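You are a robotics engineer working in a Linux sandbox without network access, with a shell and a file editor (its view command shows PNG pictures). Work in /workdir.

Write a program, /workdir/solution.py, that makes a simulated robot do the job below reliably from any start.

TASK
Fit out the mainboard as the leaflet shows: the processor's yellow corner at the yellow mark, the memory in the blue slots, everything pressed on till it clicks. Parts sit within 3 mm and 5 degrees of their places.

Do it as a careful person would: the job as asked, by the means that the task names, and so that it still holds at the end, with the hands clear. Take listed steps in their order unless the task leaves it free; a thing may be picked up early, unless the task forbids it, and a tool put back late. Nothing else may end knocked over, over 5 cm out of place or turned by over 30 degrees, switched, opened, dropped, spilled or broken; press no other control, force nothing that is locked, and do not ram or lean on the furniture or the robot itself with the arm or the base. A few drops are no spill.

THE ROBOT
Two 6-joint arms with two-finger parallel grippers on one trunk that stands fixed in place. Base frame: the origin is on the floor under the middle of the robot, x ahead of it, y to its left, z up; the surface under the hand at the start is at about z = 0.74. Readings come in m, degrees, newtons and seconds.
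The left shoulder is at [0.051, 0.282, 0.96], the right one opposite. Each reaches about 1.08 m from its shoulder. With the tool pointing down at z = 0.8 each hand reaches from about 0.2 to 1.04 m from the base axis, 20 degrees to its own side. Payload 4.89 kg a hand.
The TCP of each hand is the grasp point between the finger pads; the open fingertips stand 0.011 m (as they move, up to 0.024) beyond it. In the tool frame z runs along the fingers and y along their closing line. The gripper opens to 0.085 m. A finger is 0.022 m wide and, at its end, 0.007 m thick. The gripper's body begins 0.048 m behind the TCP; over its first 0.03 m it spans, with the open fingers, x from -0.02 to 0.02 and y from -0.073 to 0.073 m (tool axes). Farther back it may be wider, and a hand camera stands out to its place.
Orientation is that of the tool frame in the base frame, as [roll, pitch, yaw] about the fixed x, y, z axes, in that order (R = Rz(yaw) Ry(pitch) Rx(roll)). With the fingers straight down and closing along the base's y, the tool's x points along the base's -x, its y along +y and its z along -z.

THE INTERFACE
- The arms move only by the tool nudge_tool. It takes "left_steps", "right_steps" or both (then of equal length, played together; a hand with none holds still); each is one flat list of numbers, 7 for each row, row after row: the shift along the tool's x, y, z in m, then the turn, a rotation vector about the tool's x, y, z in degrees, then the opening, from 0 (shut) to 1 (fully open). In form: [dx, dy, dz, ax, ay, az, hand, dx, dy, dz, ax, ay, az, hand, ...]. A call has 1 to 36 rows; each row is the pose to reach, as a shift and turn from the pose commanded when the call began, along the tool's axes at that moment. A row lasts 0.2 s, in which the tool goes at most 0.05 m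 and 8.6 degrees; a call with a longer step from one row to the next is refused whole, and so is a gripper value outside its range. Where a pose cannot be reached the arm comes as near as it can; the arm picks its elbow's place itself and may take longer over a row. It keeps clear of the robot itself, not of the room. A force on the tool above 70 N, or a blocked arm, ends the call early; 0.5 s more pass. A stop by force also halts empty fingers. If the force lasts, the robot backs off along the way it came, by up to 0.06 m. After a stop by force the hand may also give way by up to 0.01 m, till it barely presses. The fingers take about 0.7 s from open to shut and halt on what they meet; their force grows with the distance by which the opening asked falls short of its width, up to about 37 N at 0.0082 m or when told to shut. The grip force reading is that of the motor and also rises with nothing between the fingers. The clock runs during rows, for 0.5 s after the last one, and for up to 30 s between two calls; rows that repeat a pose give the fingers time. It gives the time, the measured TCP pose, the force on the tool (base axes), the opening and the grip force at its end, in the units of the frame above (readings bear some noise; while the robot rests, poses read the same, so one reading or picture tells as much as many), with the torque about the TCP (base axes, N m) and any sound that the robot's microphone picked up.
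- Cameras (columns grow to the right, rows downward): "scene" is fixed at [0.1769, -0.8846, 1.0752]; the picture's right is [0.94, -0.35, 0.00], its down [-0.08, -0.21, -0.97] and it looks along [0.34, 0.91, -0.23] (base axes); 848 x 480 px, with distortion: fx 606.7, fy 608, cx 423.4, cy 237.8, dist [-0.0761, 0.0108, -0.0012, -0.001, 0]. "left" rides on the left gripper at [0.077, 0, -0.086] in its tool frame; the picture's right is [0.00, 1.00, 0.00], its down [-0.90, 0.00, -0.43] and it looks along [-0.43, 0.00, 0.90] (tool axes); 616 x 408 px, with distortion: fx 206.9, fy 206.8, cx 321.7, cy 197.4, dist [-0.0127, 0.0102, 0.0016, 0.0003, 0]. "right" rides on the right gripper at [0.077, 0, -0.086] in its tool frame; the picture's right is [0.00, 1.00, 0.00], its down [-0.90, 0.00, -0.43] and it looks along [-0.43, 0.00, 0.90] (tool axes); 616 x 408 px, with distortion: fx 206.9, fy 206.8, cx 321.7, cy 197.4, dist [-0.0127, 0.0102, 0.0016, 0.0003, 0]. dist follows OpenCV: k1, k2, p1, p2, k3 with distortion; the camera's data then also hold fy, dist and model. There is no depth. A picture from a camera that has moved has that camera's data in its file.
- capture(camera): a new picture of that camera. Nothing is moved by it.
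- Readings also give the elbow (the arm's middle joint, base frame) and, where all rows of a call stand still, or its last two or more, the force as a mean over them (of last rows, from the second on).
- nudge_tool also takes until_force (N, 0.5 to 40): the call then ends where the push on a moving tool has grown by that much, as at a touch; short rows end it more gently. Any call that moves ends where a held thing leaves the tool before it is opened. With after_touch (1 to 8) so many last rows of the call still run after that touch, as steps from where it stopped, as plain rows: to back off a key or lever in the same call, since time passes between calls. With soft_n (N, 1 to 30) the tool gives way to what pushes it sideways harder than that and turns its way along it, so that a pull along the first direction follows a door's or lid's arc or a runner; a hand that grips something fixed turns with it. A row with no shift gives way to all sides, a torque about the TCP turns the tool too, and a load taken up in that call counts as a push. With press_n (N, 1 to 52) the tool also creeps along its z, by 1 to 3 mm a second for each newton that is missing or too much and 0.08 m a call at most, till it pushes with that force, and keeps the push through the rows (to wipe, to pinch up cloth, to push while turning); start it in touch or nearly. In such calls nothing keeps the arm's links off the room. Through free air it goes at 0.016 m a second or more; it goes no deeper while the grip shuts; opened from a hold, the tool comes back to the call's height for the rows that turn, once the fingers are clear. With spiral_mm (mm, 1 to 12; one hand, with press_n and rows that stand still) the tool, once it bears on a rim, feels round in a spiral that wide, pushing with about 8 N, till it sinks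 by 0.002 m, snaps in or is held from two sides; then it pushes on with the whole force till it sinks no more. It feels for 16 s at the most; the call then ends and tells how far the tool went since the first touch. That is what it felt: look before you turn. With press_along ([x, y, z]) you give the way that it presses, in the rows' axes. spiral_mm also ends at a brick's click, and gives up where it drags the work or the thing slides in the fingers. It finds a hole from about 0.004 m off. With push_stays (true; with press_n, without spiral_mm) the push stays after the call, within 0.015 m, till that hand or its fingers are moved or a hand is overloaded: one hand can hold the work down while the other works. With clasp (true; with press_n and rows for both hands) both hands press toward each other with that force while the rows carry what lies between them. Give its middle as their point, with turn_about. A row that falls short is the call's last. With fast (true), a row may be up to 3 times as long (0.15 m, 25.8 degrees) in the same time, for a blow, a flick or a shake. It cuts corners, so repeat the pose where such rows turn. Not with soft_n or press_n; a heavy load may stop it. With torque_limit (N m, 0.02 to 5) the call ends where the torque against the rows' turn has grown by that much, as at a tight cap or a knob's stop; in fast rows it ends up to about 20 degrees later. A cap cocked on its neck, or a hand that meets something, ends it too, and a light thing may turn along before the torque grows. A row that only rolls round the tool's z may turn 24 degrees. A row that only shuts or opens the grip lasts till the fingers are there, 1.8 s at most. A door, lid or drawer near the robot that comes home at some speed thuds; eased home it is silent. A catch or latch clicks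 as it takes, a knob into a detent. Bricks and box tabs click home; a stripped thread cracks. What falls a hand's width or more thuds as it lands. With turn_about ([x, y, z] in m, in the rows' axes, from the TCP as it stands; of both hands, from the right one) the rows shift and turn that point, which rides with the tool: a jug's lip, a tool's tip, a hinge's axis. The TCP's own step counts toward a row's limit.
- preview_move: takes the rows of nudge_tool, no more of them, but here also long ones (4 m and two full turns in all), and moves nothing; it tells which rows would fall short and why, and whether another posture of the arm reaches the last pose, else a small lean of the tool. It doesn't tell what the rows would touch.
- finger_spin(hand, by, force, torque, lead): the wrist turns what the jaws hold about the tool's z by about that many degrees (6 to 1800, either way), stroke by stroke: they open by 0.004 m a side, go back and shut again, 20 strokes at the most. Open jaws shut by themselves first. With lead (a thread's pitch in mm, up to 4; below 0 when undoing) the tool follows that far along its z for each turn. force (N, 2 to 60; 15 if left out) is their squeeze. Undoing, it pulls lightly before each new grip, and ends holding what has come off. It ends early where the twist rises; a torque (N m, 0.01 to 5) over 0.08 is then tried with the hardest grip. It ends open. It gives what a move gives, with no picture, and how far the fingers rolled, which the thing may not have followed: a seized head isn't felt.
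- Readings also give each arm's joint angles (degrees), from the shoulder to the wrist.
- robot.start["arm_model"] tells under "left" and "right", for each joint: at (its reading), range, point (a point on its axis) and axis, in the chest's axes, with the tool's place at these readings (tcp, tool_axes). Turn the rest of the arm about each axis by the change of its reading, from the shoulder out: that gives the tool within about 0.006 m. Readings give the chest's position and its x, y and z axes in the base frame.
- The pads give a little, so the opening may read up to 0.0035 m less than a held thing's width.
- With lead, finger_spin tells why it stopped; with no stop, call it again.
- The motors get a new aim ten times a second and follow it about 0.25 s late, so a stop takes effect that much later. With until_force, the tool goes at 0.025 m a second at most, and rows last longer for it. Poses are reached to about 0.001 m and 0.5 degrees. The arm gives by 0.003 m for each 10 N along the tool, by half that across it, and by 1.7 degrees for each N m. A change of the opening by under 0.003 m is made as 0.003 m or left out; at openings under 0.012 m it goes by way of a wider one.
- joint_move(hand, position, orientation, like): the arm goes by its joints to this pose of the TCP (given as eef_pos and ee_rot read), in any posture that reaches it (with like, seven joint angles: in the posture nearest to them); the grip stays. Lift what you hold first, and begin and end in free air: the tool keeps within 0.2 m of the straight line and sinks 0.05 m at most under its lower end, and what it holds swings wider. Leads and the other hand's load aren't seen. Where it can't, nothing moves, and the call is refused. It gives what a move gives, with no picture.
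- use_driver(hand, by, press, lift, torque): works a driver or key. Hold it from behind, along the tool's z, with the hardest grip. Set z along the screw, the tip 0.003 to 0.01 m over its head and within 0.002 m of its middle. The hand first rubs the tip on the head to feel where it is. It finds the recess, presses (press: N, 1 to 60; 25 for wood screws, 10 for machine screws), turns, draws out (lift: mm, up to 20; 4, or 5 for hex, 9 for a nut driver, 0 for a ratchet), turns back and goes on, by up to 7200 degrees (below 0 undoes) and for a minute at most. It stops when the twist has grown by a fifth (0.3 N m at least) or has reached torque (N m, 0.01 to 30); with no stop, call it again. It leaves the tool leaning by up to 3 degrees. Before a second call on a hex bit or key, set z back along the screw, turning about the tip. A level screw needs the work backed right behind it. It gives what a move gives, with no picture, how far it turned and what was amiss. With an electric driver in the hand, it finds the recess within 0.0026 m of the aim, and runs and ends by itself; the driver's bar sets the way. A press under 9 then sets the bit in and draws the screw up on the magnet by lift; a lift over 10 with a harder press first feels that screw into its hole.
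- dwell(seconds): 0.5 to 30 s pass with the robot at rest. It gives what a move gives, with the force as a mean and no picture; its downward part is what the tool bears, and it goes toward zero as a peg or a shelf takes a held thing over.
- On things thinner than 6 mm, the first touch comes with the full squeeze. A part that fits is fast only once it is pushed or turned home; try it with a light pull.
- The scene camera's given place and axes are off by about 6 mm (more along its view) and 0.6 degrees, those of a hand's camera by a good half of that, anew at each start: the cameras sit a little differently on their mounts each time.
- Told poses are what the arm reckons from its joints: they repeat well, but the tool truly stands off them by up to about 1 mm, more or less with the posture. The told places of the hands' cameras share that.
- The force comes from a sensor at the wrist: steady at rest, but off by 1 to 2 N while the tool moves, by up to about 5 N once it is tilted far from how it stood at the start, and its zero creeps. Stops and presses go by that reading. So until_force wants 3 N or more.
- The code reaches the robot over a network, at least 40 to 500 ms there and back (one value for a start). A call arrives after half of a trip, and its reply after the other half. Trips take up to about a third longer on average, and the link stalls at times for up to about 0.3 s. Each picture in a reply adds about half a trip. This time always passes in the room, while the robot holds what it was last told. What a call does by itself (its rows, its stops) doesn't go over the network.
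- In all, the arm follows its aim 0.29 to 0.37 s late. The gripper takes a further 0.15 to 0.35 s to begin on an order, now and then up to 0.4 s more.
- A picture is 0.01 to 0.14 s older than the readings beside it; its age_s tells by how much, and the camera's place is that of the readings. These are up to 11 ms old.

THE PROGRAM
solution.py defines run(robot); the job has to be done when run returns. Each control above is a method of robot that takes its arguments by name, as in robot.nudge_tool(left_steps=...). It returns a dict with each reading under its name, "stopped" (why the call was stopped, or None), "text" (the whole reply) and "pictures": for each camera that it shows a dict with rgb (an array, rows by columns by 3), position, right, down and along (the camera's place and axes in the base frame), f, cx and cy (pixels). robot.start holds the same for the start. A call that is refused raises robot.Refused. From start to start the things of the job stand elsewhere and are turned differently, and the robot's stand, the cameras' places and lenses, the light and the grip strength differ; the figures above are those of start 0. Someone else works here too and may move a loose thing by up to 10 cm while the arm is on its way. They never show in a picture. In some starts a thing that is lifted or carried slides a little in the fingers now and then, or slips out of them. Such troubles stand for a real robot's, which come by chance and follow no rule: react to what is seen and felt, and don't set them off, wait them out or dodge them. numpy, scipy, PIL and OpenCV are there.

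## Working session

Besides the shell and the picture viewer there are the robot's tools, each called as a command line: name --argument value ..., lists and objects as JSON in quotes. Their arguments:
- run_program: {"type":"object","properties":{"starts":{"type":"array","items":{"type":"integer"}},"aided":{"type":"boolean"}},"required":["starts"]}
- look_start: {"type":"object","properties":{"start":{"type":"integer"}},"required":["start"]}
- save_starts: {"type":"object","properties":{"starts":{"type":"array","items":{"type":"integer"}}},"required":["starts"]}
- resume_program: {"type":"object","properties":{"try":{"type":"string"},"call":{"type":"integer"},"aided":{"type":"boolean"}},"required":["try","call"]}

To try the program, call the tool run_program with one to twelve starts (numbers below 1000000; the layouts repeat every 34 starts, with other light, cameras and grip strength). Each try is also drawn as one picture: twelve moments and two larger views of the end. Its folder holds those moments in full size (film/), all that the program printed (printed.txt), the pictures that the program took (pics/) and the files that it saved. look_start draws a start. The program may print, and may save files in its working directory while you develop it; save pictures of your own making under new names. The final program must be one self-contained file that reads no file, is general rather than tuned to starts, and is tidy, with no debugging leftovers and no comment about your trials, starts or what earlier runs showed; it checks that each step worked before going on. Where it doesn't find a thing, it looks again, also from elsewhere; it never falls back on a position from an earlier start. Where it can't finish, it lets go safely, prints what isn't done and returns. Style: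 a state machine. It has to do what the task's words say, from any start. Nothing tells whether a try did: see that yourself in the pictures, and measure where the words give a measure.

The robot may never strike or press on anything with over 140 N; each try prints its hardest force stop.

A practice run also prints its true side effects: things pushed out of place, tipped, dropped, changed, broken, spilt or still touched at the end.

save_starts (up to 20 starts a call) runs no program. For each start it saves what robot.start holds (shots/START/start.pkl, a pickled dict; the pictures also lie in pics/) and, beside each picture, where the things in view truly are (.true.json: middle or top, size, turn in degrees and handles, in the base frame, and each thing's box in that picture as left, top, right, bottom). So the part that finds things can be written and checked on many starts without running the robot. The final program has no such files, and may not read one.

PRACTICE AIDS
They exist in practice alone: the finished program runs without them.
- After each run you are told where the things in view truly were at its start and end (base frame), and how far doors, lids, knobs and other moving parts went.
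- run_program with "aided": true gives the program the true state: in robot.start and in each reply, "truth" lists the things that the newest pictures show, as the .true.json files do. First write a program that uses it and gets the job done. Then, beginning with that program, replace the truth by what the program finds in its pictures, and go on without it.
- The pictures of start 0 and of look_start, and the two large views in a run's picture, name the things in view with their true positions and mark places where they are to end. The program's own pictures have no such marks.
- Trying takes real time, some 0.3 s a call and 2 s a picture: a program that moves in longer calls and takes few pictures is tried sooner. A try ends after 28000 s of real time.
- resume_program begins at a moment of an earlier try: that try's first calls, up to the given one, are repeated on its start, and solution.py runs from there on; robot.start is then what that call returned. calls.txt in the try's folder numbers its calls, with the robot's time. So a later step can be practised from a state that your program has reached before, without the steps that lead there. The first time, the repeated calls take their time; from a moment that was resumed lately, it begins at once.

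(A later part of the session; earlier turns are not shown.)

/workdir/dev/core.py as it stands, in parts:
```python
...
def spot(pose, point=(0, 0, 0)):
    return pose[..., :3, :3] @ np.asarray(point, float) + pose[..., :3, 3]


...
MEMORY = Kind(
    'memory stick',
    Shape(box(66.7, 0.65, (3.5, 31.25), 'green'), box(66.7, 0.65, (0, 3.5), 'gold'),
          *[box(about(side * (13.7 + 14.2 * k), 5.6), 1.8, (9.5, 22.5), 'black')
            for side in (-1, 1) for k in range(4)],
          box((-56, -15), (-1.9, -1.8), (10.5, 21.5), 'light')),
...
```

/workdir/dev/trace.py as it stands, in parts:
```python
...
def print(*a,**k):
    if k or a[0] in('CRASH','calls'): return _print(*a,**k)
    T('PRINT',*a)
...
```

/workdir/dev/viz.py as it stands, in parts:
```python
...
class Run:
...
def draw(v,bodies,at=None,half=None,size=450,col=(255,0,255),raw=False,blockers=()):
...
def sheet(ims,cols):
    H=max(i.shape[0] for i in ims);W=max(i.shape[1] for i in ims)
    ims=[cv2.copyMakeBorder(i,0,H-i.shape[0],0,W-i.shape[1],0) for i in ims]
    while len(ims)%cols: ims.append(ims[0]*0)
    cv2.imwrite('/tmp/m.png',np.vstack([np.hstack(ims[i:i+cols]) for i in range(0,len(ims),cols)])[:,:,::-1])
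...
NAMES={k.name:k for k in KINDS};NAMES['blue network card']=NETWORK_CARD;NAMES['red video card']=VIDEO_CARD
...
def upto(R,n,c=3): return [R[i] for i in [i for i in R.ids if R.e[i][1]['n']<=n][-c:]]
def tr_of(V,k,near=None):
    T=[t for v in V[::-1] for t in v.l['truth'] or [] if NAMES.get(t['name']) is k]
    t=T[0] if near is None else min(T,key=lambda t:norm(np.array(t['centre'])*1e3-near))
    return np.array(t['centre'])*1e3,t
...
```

```bash
cd /workdir/dev; cat > mem.py <<'EOF'
def slides(d):
    """call numbers at which slide_out began"""
    R=Run(d);return R,[(int(l.split()[0]),l.split('slide_out')[1].strip()) for l in open(R.d+'/trace.txt') if '== slide_out' in l]
EOF
cat mem.py >> viz.py; ./py <<'EOF'
ims=[]
for d in ('018_start35','018_start49','018_start55','018_start66'):
    R,S=slides(d);print(d,S)
for d,n in (('018_start35',492),('018_start35',640),('018_start49',660),('018_start49',900),('018_start55',850),('018_start55',1200),('018_start66',1990),('018_start66',290),('018_start66',620)):
    R,S=slides(d);n,k=min(S,key=lambda s:abs(s[0]-n));k=NAMES[k]
    V=upto(R,n,3);l=V[-1].l
    at=spot(l['hands'][0][0],(5,0,-85))
    c,t=tr_of(V,k,at);print(d,n,spot(inv(l['board']),c),t['tilt'],t['yaw'])
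    ims.append(draw(V[2],[],c,85,400))
sheet(ims,3)
EOF
```

```text
018_start35 [(496, 'memory stick'), (656, 'memory stick')]
018_start49 [(667, 'memory stick'), (720, 'memory stick'), (735, 'memory stick'), (749, 'memory stick'), (764, 'memory stick'), (816, 'memory stick'), (907, 'memory stick'), (2042, 'video card')]
018_start55 [(848, 'memory stick'), (901, 'memory stick'), (955, 'memory stick'), (1006, 'memory stick'), (1059, 'memory stick'), (1110, 'memory stick'), (1198, 'memory stick'), (1212, 'memory stick'), (1280, 'memory stick'), (1292, 'memory stick'), (1645, 'coin cell'), (1657, 'coin cell'), (1669, 'coin cell'), (1790, 'coin cell'), (1891, 'coin cell'), (1903, 'coin cell')]
018_start66 [(292, 'push pin'), (305, 'push pin'), (358, 'push pin'), (409, 'push pin'), (460, 'push pin'), (510, 'push pin'), (618, 'push pin'), (1908, 'memory stick'), (1920, 'memory stick'), (1932, 'memory stick'), (1944, 'memory stick'), (1956, 'memory stick'), (1968, 'memory stick')]
018_start35 496 [ 59.73 206.79  -4.29] 90 101.0
018_start35 656 [49.87 54.78 21.71] 37 -86.0
018_start49 667 [ 57.72 161.45 -18.79] 90 -41.0
018_start49 907 [ 58.94 283.46  -4.79] 90 -90.0
018_start55 848 [ 61.03 150.83 -14.21] 109 90.0
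018_start55 1198 [ 51.04 165.84 -15.21] 72 -90.0
018_start66 1968 [   2.09 -196.59  -14.8 ] 105 -109.0
018_start66 292 [149.51  -8.92 -14.8 ] 90 -153.0
018_start66 618 [145.57  19.09 -14.8 ] 90 -165.0
```

View /tmp/m.png

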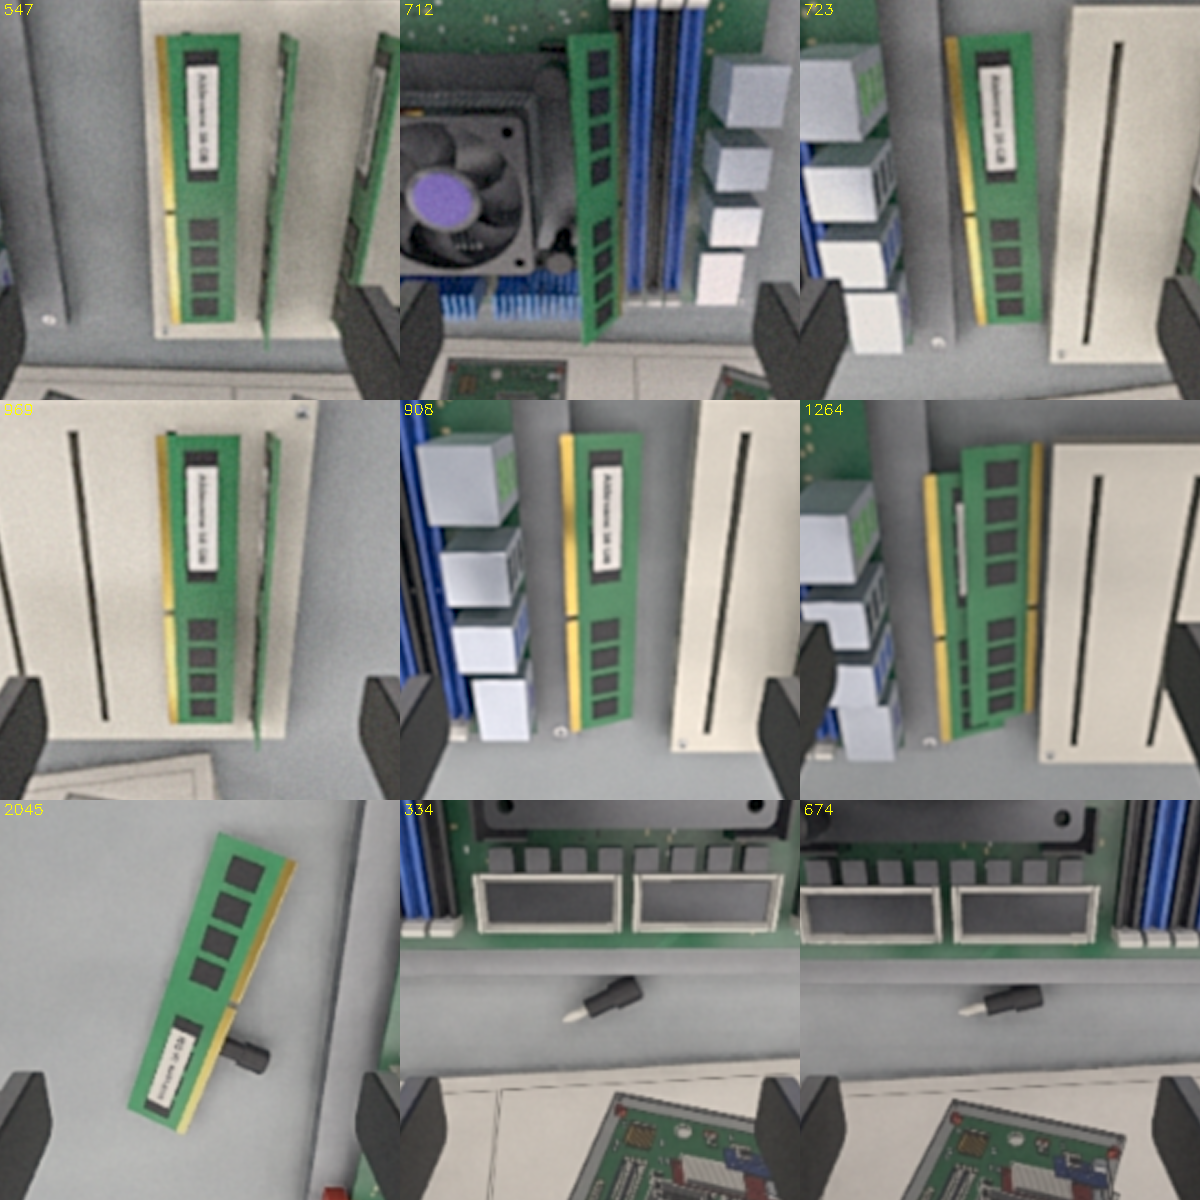

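```bash
cd /workdir/dev; ./rg 018_start49 900 1010 "search|weighed|grip" | cut -c1-150 | head -60; echo; ./rg 018_start66 1820 1910 "search|weighed|grip" | cut -c1-150 | head -40; echo; ./rg 018_start35 656 690 "search|weighed" | cut -c1-150 | head -24
```

```text
907 fit_at [58.8 268.3 -5.2 y-179.4 t90.0] q0.44 moved 0.6 3.9
907 end [58.8 268.3 -5.2 y0.6 t90.0] T [ 0.3 -0.4 0.4] yaw 0.0 tilt 90.0
907 == pick memory stick
907 plan_route NONE
907 end [58.8 268.3 -5.2 y0.6 t90.0] T [ 0.3 -0.4 0.4] yaw 0.0 tilt 90.0
907 == slide_out memory stick
911 feel l 36 5N -> True [58.6 284.2 20.5 y45.6 t0.2] w0.0 c 2
912 rub (array([-15., 0.]),) [43.5 283.5 21.1 y45.6 t0.2] None
912 !! Setback('the fingers could not get around it') ['[43.5 283.5 21.1 y45.6 t0.2]', '[-188.5 -541.2 239.4 y0.6 t0.1]']
912 end [43.8 268.2 -5.2 y0.6 t90.0] T [14.3 -0.4 0.4] yaw 0.0 tilt 90.0
914 end [43.8 268.2 -5.2 y0.6 t90.0] T [14.3 -0.4 0.4] yaw 0.0 tilt 90.0
914 == locate memory stick
920 fit_at [43.3 268.2 -5.2 y0.6 t90.1] q0.29 moved 0.5 0.1
920 end [43.3 268.2 -5.2 y0.6 t90.1] T [14.9 -0.5 0.4] yaw 0.0 tilt 90.0
920 == pick memory stick
920 plan_route l(w31.2 o53 y0 t0 c1.4+6.1)->l(w31.2 o43 y-120 t45 c5.4+6.1) taker r(w3.4 o15 y-120 t45 c5.7+0.0)
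922 refine [43.3 267.7 -5.2 y0.6 t90.1] q0.28 moved 0.5 0.0
926 feel l 51 5N -> True [-19.3 282.9 13.5 y0.3 t0.1] w53.3 c 2
928 !! Setback('the fingers closed to 0.0 mm instead of 31.25 mm') ['[-20.0 282.2 16.9 y0.3 t0.1]', '[-188.6 -541.2 239.4 y0.6 t0.1]']
928 end [43.3 267.7 -5.2 y0.6 t90.1] T [18.8 -7. 0.4] yaw 191.0 tilt 90.0
930 end [43.3 268.2 -5.2 y0.6 t90.1] T [18.9 -7.5 0.4] yaw 191.0 tilt 90.0
930 == locate memory stick
936 fit_at [48.7 258.7 -5.4 y8.5 t90.0] q0.28 moved 10.2 7.8
936 end [48.7 258.7 -5.4 y8.5 t90.0] T [15.6 2.2 0.5] yaw 191.0 tilt 90.0
936 == pick memory stick
936 plan_route l(w31.2 o44 y8 t0 c0.6+10.3)->l(w31.2 o43 y-120 t45 c5.4+10.3) taker r(w3.4 o15 y-120 t45 c5.7+0.0)
938 refine [48.9 258.0 -5.4 y8.4 t90.0] q0.30 moved 0.7 0.0
940 feel l 51 5N -> True [-6.4 265.2 14.9 y8.5 t0.1] w44.7 c 2
943 draw True [-6.3 265.3 43.5 y8.5 t0.0] w30.7
943 end [48.7 258.0 21.4 y8.5 t90.0] T [14.6 1.9 0.7] yaw 8.0 tilt 89.0
943 == measure memory stick
949 fit_in_hand change [ 0.9 -0.2 0.9 -0.2 -0.1 0.1] q0.29
949 plan_route -->l(w30.7 o43 y-120 t45 c5.4+0.0) taker r(w3.4 o15 y-120 t45 c5.7+0.0)
949 end [-77.3 -9.6 107.4 y-55.0 t90.1] T [ 8.2 -11.7 -1.2] yaw -57.0 tilt 89.0
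949 == hand_over memory stick
954 refine [-70.4 6.0 128.9 y-120.4 t45.0] q0.17 moved 1.0 0.0
958 feel r 45 5N -> False [-40.7 -10.7 162.8 y-120.0 t45.1] w14.3 c 7
961 feel l 90 20N -> False [-101.2 87.3 218.1 y-120.1 t45.2] w42.4 c 2
962 end [-70.3 6.1 129.2 y-120.1 t45.1] T [ -5.5 -12.9 -1. ] yaw 240.0 tilt 45.0
962 == measure memory stick
968 fit_in_hand change [ 0.2 -0. 1. -0. -0.5 0. ] q0.22
968 plan_route r(w3.6 o7 y-0 t0 c0.9+0.0)=>r(w3.6 o7 y-0 t0 c0.9+0.0)
968 end [-64.9 -0.3 90.4 y35.2 t0.0] T [11.6 8. -0.8] yaw 35.0 tilt 0.0
968 == insert memory stick
975 feel r 28 9N -> True [42.2 72.4 55.6 y-0.2 t0.4] w3.6 c 7
976 feel r 16 14N -> True [41.4 72.8 54.5 y-0.1 t0.4] w3.6 c 7
977 feel r 20 21N -> True [41.3 73.0 54.1 y-0.1 t0.4] w3.6 c 7
978 feel r 24 28N -> True [42.4 73.0 54.1 y-0.1 t0.4] w3.6 c 7
981 feel r 28 9N -> True [42.7 72.2 54.0 y-0.1 t0.4] w3.6 c 7
982 feel r 14 14N -> True [42.6 72.3 54.0 y-0.1 t0.4] w3.6 c 7
983 feel r 19 21N -> True [42.4 72.7 53.9 y-0.1 t0.3] w3.6 c 7
984 feel r 24 28N -> True [42.4 73.2 53.7 y-0.1 t0.4] w3.6 c 7
989 feel r 28 9N -> True [41.5 72.2 53.9 y-0.2 t0.3] w3.6 c 7
990 feel r 14 14N -> True [41.5 72.5 53.9 y-0.2 t0.4] w3.6 c 7
991 feel r 19 21N -> True [41.1 72.7 53.9 y-0.2 t0.4] w3.6 c 7
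992 feel r 24 28N -> True [40.9 72.8 53.6 y-0.2 t0.4] w3.6 c 7
996 feel r 28 9N -> True [41.8 72.9 53.6 y-0.2 t0.4] w3.6 c 7
997 feel r 14 14N -> True [41.8 73.1 53.6 y-0.2 t0.6] w3.6 c 7
998 feel r 19 21N -> True [41.7 72.9 53.6 y-0.1 t0.4] w3.6 c 7
999 feel r 24 28N -> True [41.8 73.1 53.6 y-0.1 t0.4] w3.6 c 7

1824 fit_at [62.1 374.2 -18.4 y-1.1 t90.1] q0.73 moved 0.4 2.1
1824 end [62.1 374.2 -18.4 y-1.1 t90.1] T [-0.5 0.7 -0.3] yaw -1.0 tilt 90.0
1824 == pick memory stick
1824 plan_route l(w31.2 o38 y-1 t0 c2.4+8.6)->l(w31.2 o43 y0 t45 c4.7+8.6) taker r(w3.4 o15 y0 t45 c4.2+0.0)
1826 refine [62.2 374.6 -18.4 y-1.1 t90.1] q0.69 moved 0.3 0.0
1830 feel l 51 5N -> True [8.5 360.0 1.9 y-1.2 t0.1] w38.1 c 2
1833 draw True [8.2 360.0 30.6 y-1.2 t0.1] w30.7
1833 end [61.7 374.8 9.3 y-1.1 t90.1] T [-0.1 -0.9 -0. ] yaw 3.0 tilt 89.0
1833 == measure memory stick
1839 fit_in_hand change [ 0.2 -0.3 0.8 -0.4 -0.2 0.2] q0.25
1839 plan_route -->l(w30.7 o43 y60 t45 c5.3+0.0) taker r(w3.4 o15 y-120 t45 c5.3+0.0)
1839 end [-52.3 8.7 105.5 y125.4 t89.8] T [-0.5 1. -1.4] yaw -64.0 tilt 89.0
1839 == hand_over memory stick
1843 refine [-158.8 4.9 128.5 y-120.2 t44.7] q0.14 moved 1.3 0.0
1847 feel r 45 5N -> False [-129.9 -12.1 162.3 y-120.0 t44.6] w14.7 c 7
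1850 feel l 90 20N -> False [-244.5 -6.4 218.5 y59.7 t45.0] w42.4 c 2
1852 end [-159.2 4.6 128.5 y-120.4 t44.9] T [-0.8 -0.5 -0.4] yaw 59.0 tilt 44.0
1852 == measure memory stick
1859 fit_in_hand change [ 1.4 -0.1 1.1 -0.2 0.6 0. ] q0.30
1859 plan_route -->-
1859 end [-64.2 0.8 90.5 y-145.0 t0.3] T [-1.3 0.6 -0.9] yaw 215.0 tilt 0.0
1859 == lay_down memory stick
1862 feel r 50 5N -> True [-17.8 -232.0 36.2 y4.1 t0.6] w3.5 c 7
1864 end [-16.0 -232.7 -10.3 y-176.0 t0.8] T [ -0.9 -17.1 -19.1] yaw 4.0 tilt 112.0
1864 == locate memory stick
1870 fit_at [-23.7 -240.9 -10.1 y-175.0 t0.2] q0.03 moved 11.4 1.4
1870 end [-16.0 -232.7 -10.3 y-176.0 t0.8] T [ -0.9 -17.1 -19.1] yaw 4.0 tilt 112.0
1908 fit_at [-16.3 -236.8 -7.1 y4.6 t113.5] q0.56 moved 0.2 0.2
1908 end [-16.3 -236.8 -7.1 y-175.4 t113.5] T [-1.9 1.5 -0.6] yaw 4.0 tilt 112.0
1908 == pick memory stick
1908 plan_route NONE
1908 end [-16.3 -236.8 -7.1 y-175.4 t113.5] T [-1.9 1.5 -0.6] yaw 4.0 tilt 112.0
1908 == slide_out memory stick

656 fit_at [50.9 63.5 8.4 y2.2 t35.2] q0.36 moved 0.3 1.2
656 end [50.9 63.5 8.4 y2.2 t35.2] T [-0.3 0.3 0.5] yaw 4.0 tilt 37.0
656 == pick memory stick
656 plan_route NONE
656 end [50.9 63.5 8.4 y2.2 t35.2] T [-0.3 0.3 0.5] yaw 4.0 tilt 37.0
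656 == slide_out memory stick
657 grip l 0.0 -> 0.0
661 feel l 36 5N -> True [50.7 53.7 57.6 y45.3 t0.3] w0.0 c 1
662 rub (array([15., 0.]),) [65.0 54.1 58.5 y45.2 t0.3] None
662 !! Setback('the fingers could not get around it') ['[65.0 54.1 58.5 y45.2 t0.3]', '[-291.8 -489.5 241.4 y0.1 t0.0]']
662 end [65.9 63.5 8.4 y2.2 t35.2] T [-14.3 0.3 -0.5] yaw 4.0 tilt 41.0
663 grip l 5.0 -> 5.9
664 end [65.9 63.5 8.4 y2.2 t35.2] T [-13.3 0.3 0.5] yaw 4.0 tilt 41.0
664 == locate memory stick
670 fit_at [66.2 64.3 9.9 y2.0 t40.2] q0.26 moved 0.8 5.0
670 end [66.2 64.3 9.9 y2.0 t40.2] T [-13.6 0.6 -0.1] yaw 4.0 tilt 41.0
670 == pick memory stick
670 plan_route l(w31.2 o44 y-1 t50 c6.8+4.8)->l(w31.2 o43 y-0 t45 c4.2+4.8) taker r(w3.4 o15 y-0 t45 c4.2+0.0)
673 refine [66.3 63.7 10.6 y2.0 t40.2] q0.38 moved 0.9 0.1
675 feel l 45 5N -> False [126.2 69.8 39.0 y-1.2 t49.9] w44.9 c 1
676 grip l 0.0 -> 30.8
677 draw True [126.4 69.1 69.1 y-1.2 t49.8] w30.8
677 end [66.6 63.0 40.7 y2.0 t40.3] T [-14. 1. -0.8] yaw 4.0 tilt 41.0
677 == measure memory stick
```

```bash
cd /workdir/dev; awk '$1>=677' ../runs/018_start35/trace.txt | grep -v PRINT | cut -c1-190 | head -30; echo; grep -B6 -A3 "fell short" ../runs/018_start49/trace.txt ../runs/018_start55/trace.txt -h| grep -v PRINT | cut -c1-190; grep -h "70 N\|N on\|force" ../runs/018_start*/trace.txt | grep -v "changed by as much" | cut -c1-250 | head
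```

```text
 677   1303    draw True [126.4 69.1 69.1 y-1.2 t49.8] w30.8
 677   1303    end cpu 1.9 [66.6 63.0 40.7 y2.0 t40.3] truth-mine [-14.    1.   -0.8] yaw 4.0 tilt 41.0
 677   1303 == measure memory stick
 679   1309 !! Setback('no free way leads there')  ['[-29.4 -49.8 125.7 y-55.3 t0.4]', '[-291.8 -489.5 241.4 y0.1 t0.0]']
 679   1309    end cpu 0.2 [-52.3 9.5 106.1 y-55.7 t89.6] truth-mine [-8.  12.1  0.5] yaw 169.0 tilt 90.0
 679   1309 == recover memory stick
 680   1312    draw True [-29.2 -49.9 150.8 y-55.2 t0.4] w30.8
 680   1312    end cpu 0.0 [-52.2 9.3 131.2 y-55.6 t89.6] truth-mine [-7.1 12.2  0.4] yaw 167.0 tilt 90.0
 680   1312 == measure memory stick
 681   1314 !! Setback('no free way leads there')  ['[-29.3 -49.7 125.0 y-54.7 t0.2]', '[-291.8 -489.5 241.3 y0.1 t0.0]']
 681   1314    end cpu 0.2 [-52.6 9.2 104.9 y-54.6 t89.8] truth-mine [-7.7 11.5  0.8] yaw 118.0 tilt 91.0
 681   1314 == recover memory stick
 682   1318    draw True [-29.4 -49.8 149.8 y-54.7 t0.2] w30.8
 682   1318    end cpu 0.0 [-52.7 9.1 129.7 y-54.6 t89.8] truth-mine [-7.6 12.6  1. ] yaw 119.0 tilt 91.0
 682   1318 == measure memory stick
 683   1319 !! Setback('no free way leads there')  ['[-28.8 -50.0 125.0 y-55.2 t0.4]', '[-291.7 -489.5 241.4 y0.1 t0.0]']
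 683   1319    end cpu 0.2 [-51.5 9.3 105.3 y-55.3 t90.3] truth-mine [-6.8 12.3  0.6] yaw 131.0 tilt 91.0
 683   1319 == recover memory stick
 684   1323    draw True [-28.6 -50.2 149.6 y-55.2 t0.3] w30.8
 684   1323    end cpu 0.0 [-51.3 9.1 129.9 y-55.3 t90.2] truth-mine [-7.9 12.5  1. ] yaw 131.0 tilt 91.0
 684   1323 == measure memory stick
 685   1324 !! Setback('no free way leads there')  ['[-29.4 -49.7 125.0 y-54.7 t0.1]', '[-291.7 -489.5 241.4 y0.1 t0.0]']
 685   1324    end cpu 0.2 [-52.7 9.3 105.0 y-54.7 t89.8] truth-mine [-7.6 11.4  0.7] yaw 119.0 tilt 91.0
 685   1324 == recover memory stick
 686   1328    draw True [-29.4 -49.7 149.6 y-54.7 t0.1] w30.8
 686   1328    end cpu 0.0 [-52.7 9.3 129.6 y-54.7 t89.8] truth-mine [-7.6 12.4  1.1] yaw 120.0 tilt 91.0
 686   1328 == measure memory stick
 687   1330 !! Setback('no free way leads there')  ['[-28.9 -50.4 125.0 y-55.1 t0.2]', '[-291.8 -489.5 241.3 y0.1 t0.0]']
 687   1330    end cpu 0.2 [-51.8 8.8 105.3 y-55.3 t90.1] truth-mine [-7.5 11.8  0.5] yaw 131.0 tilt 91.0
 687   1330 SKIP

1343   2696    grip l 0.0 -> 1.6 F[-0.6 -2.2  0.5]
1344   2699    draw True [-142.8 264.0 74.3 y89.6 t0.4] w1.6
1344   2699    plan_route l(w1.6 o13 y90 t0 c0.7+0.0)=>l(w1.6 o13 y90 t0 c0.7+0.0)
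1344   2699    end cpu 0.6 [-143.1 257.6 14.4 y-0.4 t0.3] truth-mine [ 1.4  0.1 -1.1] yaw -1.0 tilt 0.0
1344   2699 == insert network card
1346   2703    SABOTAGE [-104.2 119.2 114.6 y89.5 t0.4]
1347   2705 !! Setback('the arm fell short of its aim')  ['[-104.5 119.4 114.4 y89.6 t0.4]', '[-188.9 -541.3 242.0 y0.1 t0.2]']
1347   2705    end cpu 0.0 [-104.9 113.1 54.5 y-0.4 t0.2] truth-mine [ 1.  -0.1 -0.2] yaw -1.0 tilt 0.0
1347   2705 == recover network card
1348   2708    draw True [-104.8 119.7 139.6 y89.5 t0.4] w1.6
1348   2708    end cpu 0.0 [-105.2 113.3 79.7 y-0.5 t0.2] truth-mine [ 1.3 -0.4 -0.4] yaw -1.0 tilt 0.0
--
1362   2411    end cpu 2.0 [32.0 184.4 -17.1 y0.0 t89.9] truth-mine [14.   2.1  3.9] yaw 1.0 tilt 61.0
1362   2411 SKIP
1362   2411 == choose memory stick
1362   2411 == locate memory stick
1363   2412 !! Setback('the arm fell short of its aim')  ['[-30.2 168.8 64.0 y0.1 t0.3]', '[-142.9 -491.1 240.3 y0.1 t0.1]']
1363   2412    end cpu 0.0 [60.4 308.1 -15.6 y-0.0 t0.0] truth-mine [-0.3 -0.2 -1.2] yaw 0.0 tilt 0.0
1363   2412 == recover memory stick
1364   2414    grip l 85.1 -> 85.1 F[ 0.4 -0.3 -0.7]
1365   2416    feel l 45 20N -> False [-29.9 168.5 108.6 y0.1 t0.3] F[ 0.5 -0.1 -0.3] w85.1 clicks 3
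 514   1088    rub (array([ -0., -50.]),) [149.1 7.7 14.1 y-0.2 t14.9] stopped in row 7 (right hand): the force on the tool passed its limit at 70 N (the readings are from after the stop); the commanded pose is now the measured one
```

```bash
cd /workdir/dev; ./py <<'EOF'
R=Run('018_start66');ims=[]
for n in (1839,1859):
    V=upto(R,n,2);c,t=tr_of(V,MEMORY,spot(V[0].l['board'],(-60,0,100)))
    ims+=[draw(v,[],c,80,400) for v in V]
R=Run('018_start60')
V=upto(R,935,3);print([v.l['tag'] for v in V]);b=V[0].l['board']
print([(spot(inv(b),np.array(t['centre'])*1e3),t['tilt'],t['yaw']) for t in V[-1].l['truth'] if 'memory' in t['name']])
ims+=[draw(v,[],spot(b,(42,75,10)),90,400) for v in V[1:]]
R=Run('018_start49')
V=upto(R,1400,3);print([v.l['tag'] for v in V]);b=V[0].l['board']
for n in range(1380,1440,6):
    V=upto(R,n,1);print(n,[(spot(inv(b),np.array(t['centre'])*1e3),t['tilt'],t['yaw']) for t in V[-1].l['truth'] if 'video' in t['name']])
sheet(ims,3)
EOF
./rg 018_start60 882 940 "grip" | cut -c1-150
```

```text
['search', 'search', 'search']
[(array([14.53, 57.99, 17.08]), 42, -86.0), (array([42.49, 72.06, 17.08]), 0, -90.0), (array([ 42.9 , -90.94,  17.08]), 1, -90.0), (array([ 42.85, -70.94,  17.08]), 4, -90.0)]
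['search', 'search', 'search']
1380 [(array([-89.93, 262.51,  23.21]), 0, -90.0)]
1386 [(array([-38.17, 142.84,  17.21]), 64, -102.0)]
1392 [(array([-38.17, 142.84,  17.21]), 64, -102.0)]
1398 [(array([-38.17, 142.84,  17.21]), 64, -102.0)]
1404 [(array([-38.17, 142.84,  17.21]), 64, -102.0)]
1410 [(array([-38.17, 142.84,  17.21]), 64, -102.0)]
1416 [(array([-38.17, 142.84,  17.21]), 64, -102.0)]
1422 [(array([-38.17, 142.84,  17.21]), 64, -102.0)]
1428 [(array([-38.17, 142.84,  17.21]), 64, -102.0)]
1434 [(array([-38.17, 142.84,  17.21]), 64, -102.0)]
882 end [42.0 72.0 2.5 y0.0 t0.0] T [ 0.5 0.1 -1. ] yaw 0.0 tilt 1.0
882 == choose memory stick
882 == locate memory stick
888 fit_at [59.3 309.1 -16.0 y-0.1 t0.1] q0.43 moved 1.0 0.1
888 end [59.3 309.1 -16.0 y-0.1 t0.1] T [ 0.6 0. -0.6] yaw 0.0 tilt 0.0
888 == pick memory stick
888 plan_route l(w3.4 o25 y-0 t0 c0.0+0.0)=>l(w3.4 o6 y-0 t0 c0.0+0.0)
890 refine [59.2 308.5 -16.0 y-0.0 t0.1] q0.36 moved 0.6 0.1
894 feel l 45 5N -> False [59.5 308.5 31.1 y-0.2 t0.1] w25.5 c 4
896 !! Setback('it slipped out of the fingers') ['[59.5 308.4 50.7 y-0.2 t0.2]', '[-140.6 -590.8 240.4 y0.1 t0.2]']
896 end [59.3 308.4 3.6 y-0.1 t0.1] T [ 0.6 0.7 -21.2] yaw 0.0 tilt 3.0
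898 end [59.3 309.1 -16.0 y-0.1 t0.1] T [ 0.6 0. -1.6] yaw 0.0 tilt 3.0
898 == locate memory stick
904 fit_at [59.0 309.5 -16.2 y0.0 t3.7] q0.52 moved 0.8 3.6
904 end [59.0 309.5 -16.2 y0.0 t3.7] T [ 0.9 0.7 -1.3] yaw 0.0 tilt 3.0
904 == pick memory stick
904 plan_route l(w3.4 o25 y-0 t4 c0.0+0.0)=>l(w3.4 o6 y-0 t0 c0.0+0.0)
906 refine [59.0 309.6 -16.2 y0.0 t3.7] q0.33 moved 0.1 0.0
910 feel l 45 5N -> False [58.9 306.7 31.7 y-0.1 t4.0] w25.5 c 4
912 draw True [58.9 307.0 61.5 y-0.1 t4.0] w3.7
912 end [59.0 309.9 13.6 y-0.1 t3.7] T [ 0.9 0.3 -1.1] yaw 0.0 tilt 2.0
912 == measure memory stick
918 fit_in_hand change [ 0.3 0.1 0.2 0.3 -0.5 -0. ] q0.28
918 plan_route l(w3.7 o7 y-0 t0 c0.0+0.0)=>l(w3.7 o7 y-0 t0 c0.0+0.0)
918 end [-64.3 0.0 90.0 y-34.9 t0.5] T [ 0.1 -0.3 -1.5] yaw -35.0 tilt 1.0
918 == insert memory stick
919 SABOTAGE [41.6 91.2 117.0 y-0.3 t0.7]
920 !! Setback('it slipped out of the fingers') ['[41.6 91.1 117.0 y-0.4 t0.7]', '[-141.7 -590.1 240.0 y-0.0 t0.1]']
920 end [41.6 90.7 69.2 y-0.4 t0.4] T [ 0.7 -18.6 -67.7] yaw 0.0 tilt 0.0
922 end [41.6 90.7 7.4 y-0.4 t0.4] T [ 0.7 -18.6 -6. ] yaw 0.0 tilt 0.0
922 == locate memory stick
928 fit_at [42.2 84.5 7.4 y-1.3 t0.1] q0.03 moved 6.2 1.0
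928 end [41.6 90.7 7.4 y-0.4 t0.4] T [ 0.7 -18.6 -6. ] yaw 0.0 tilt 0.0
928 == search memory stick
```

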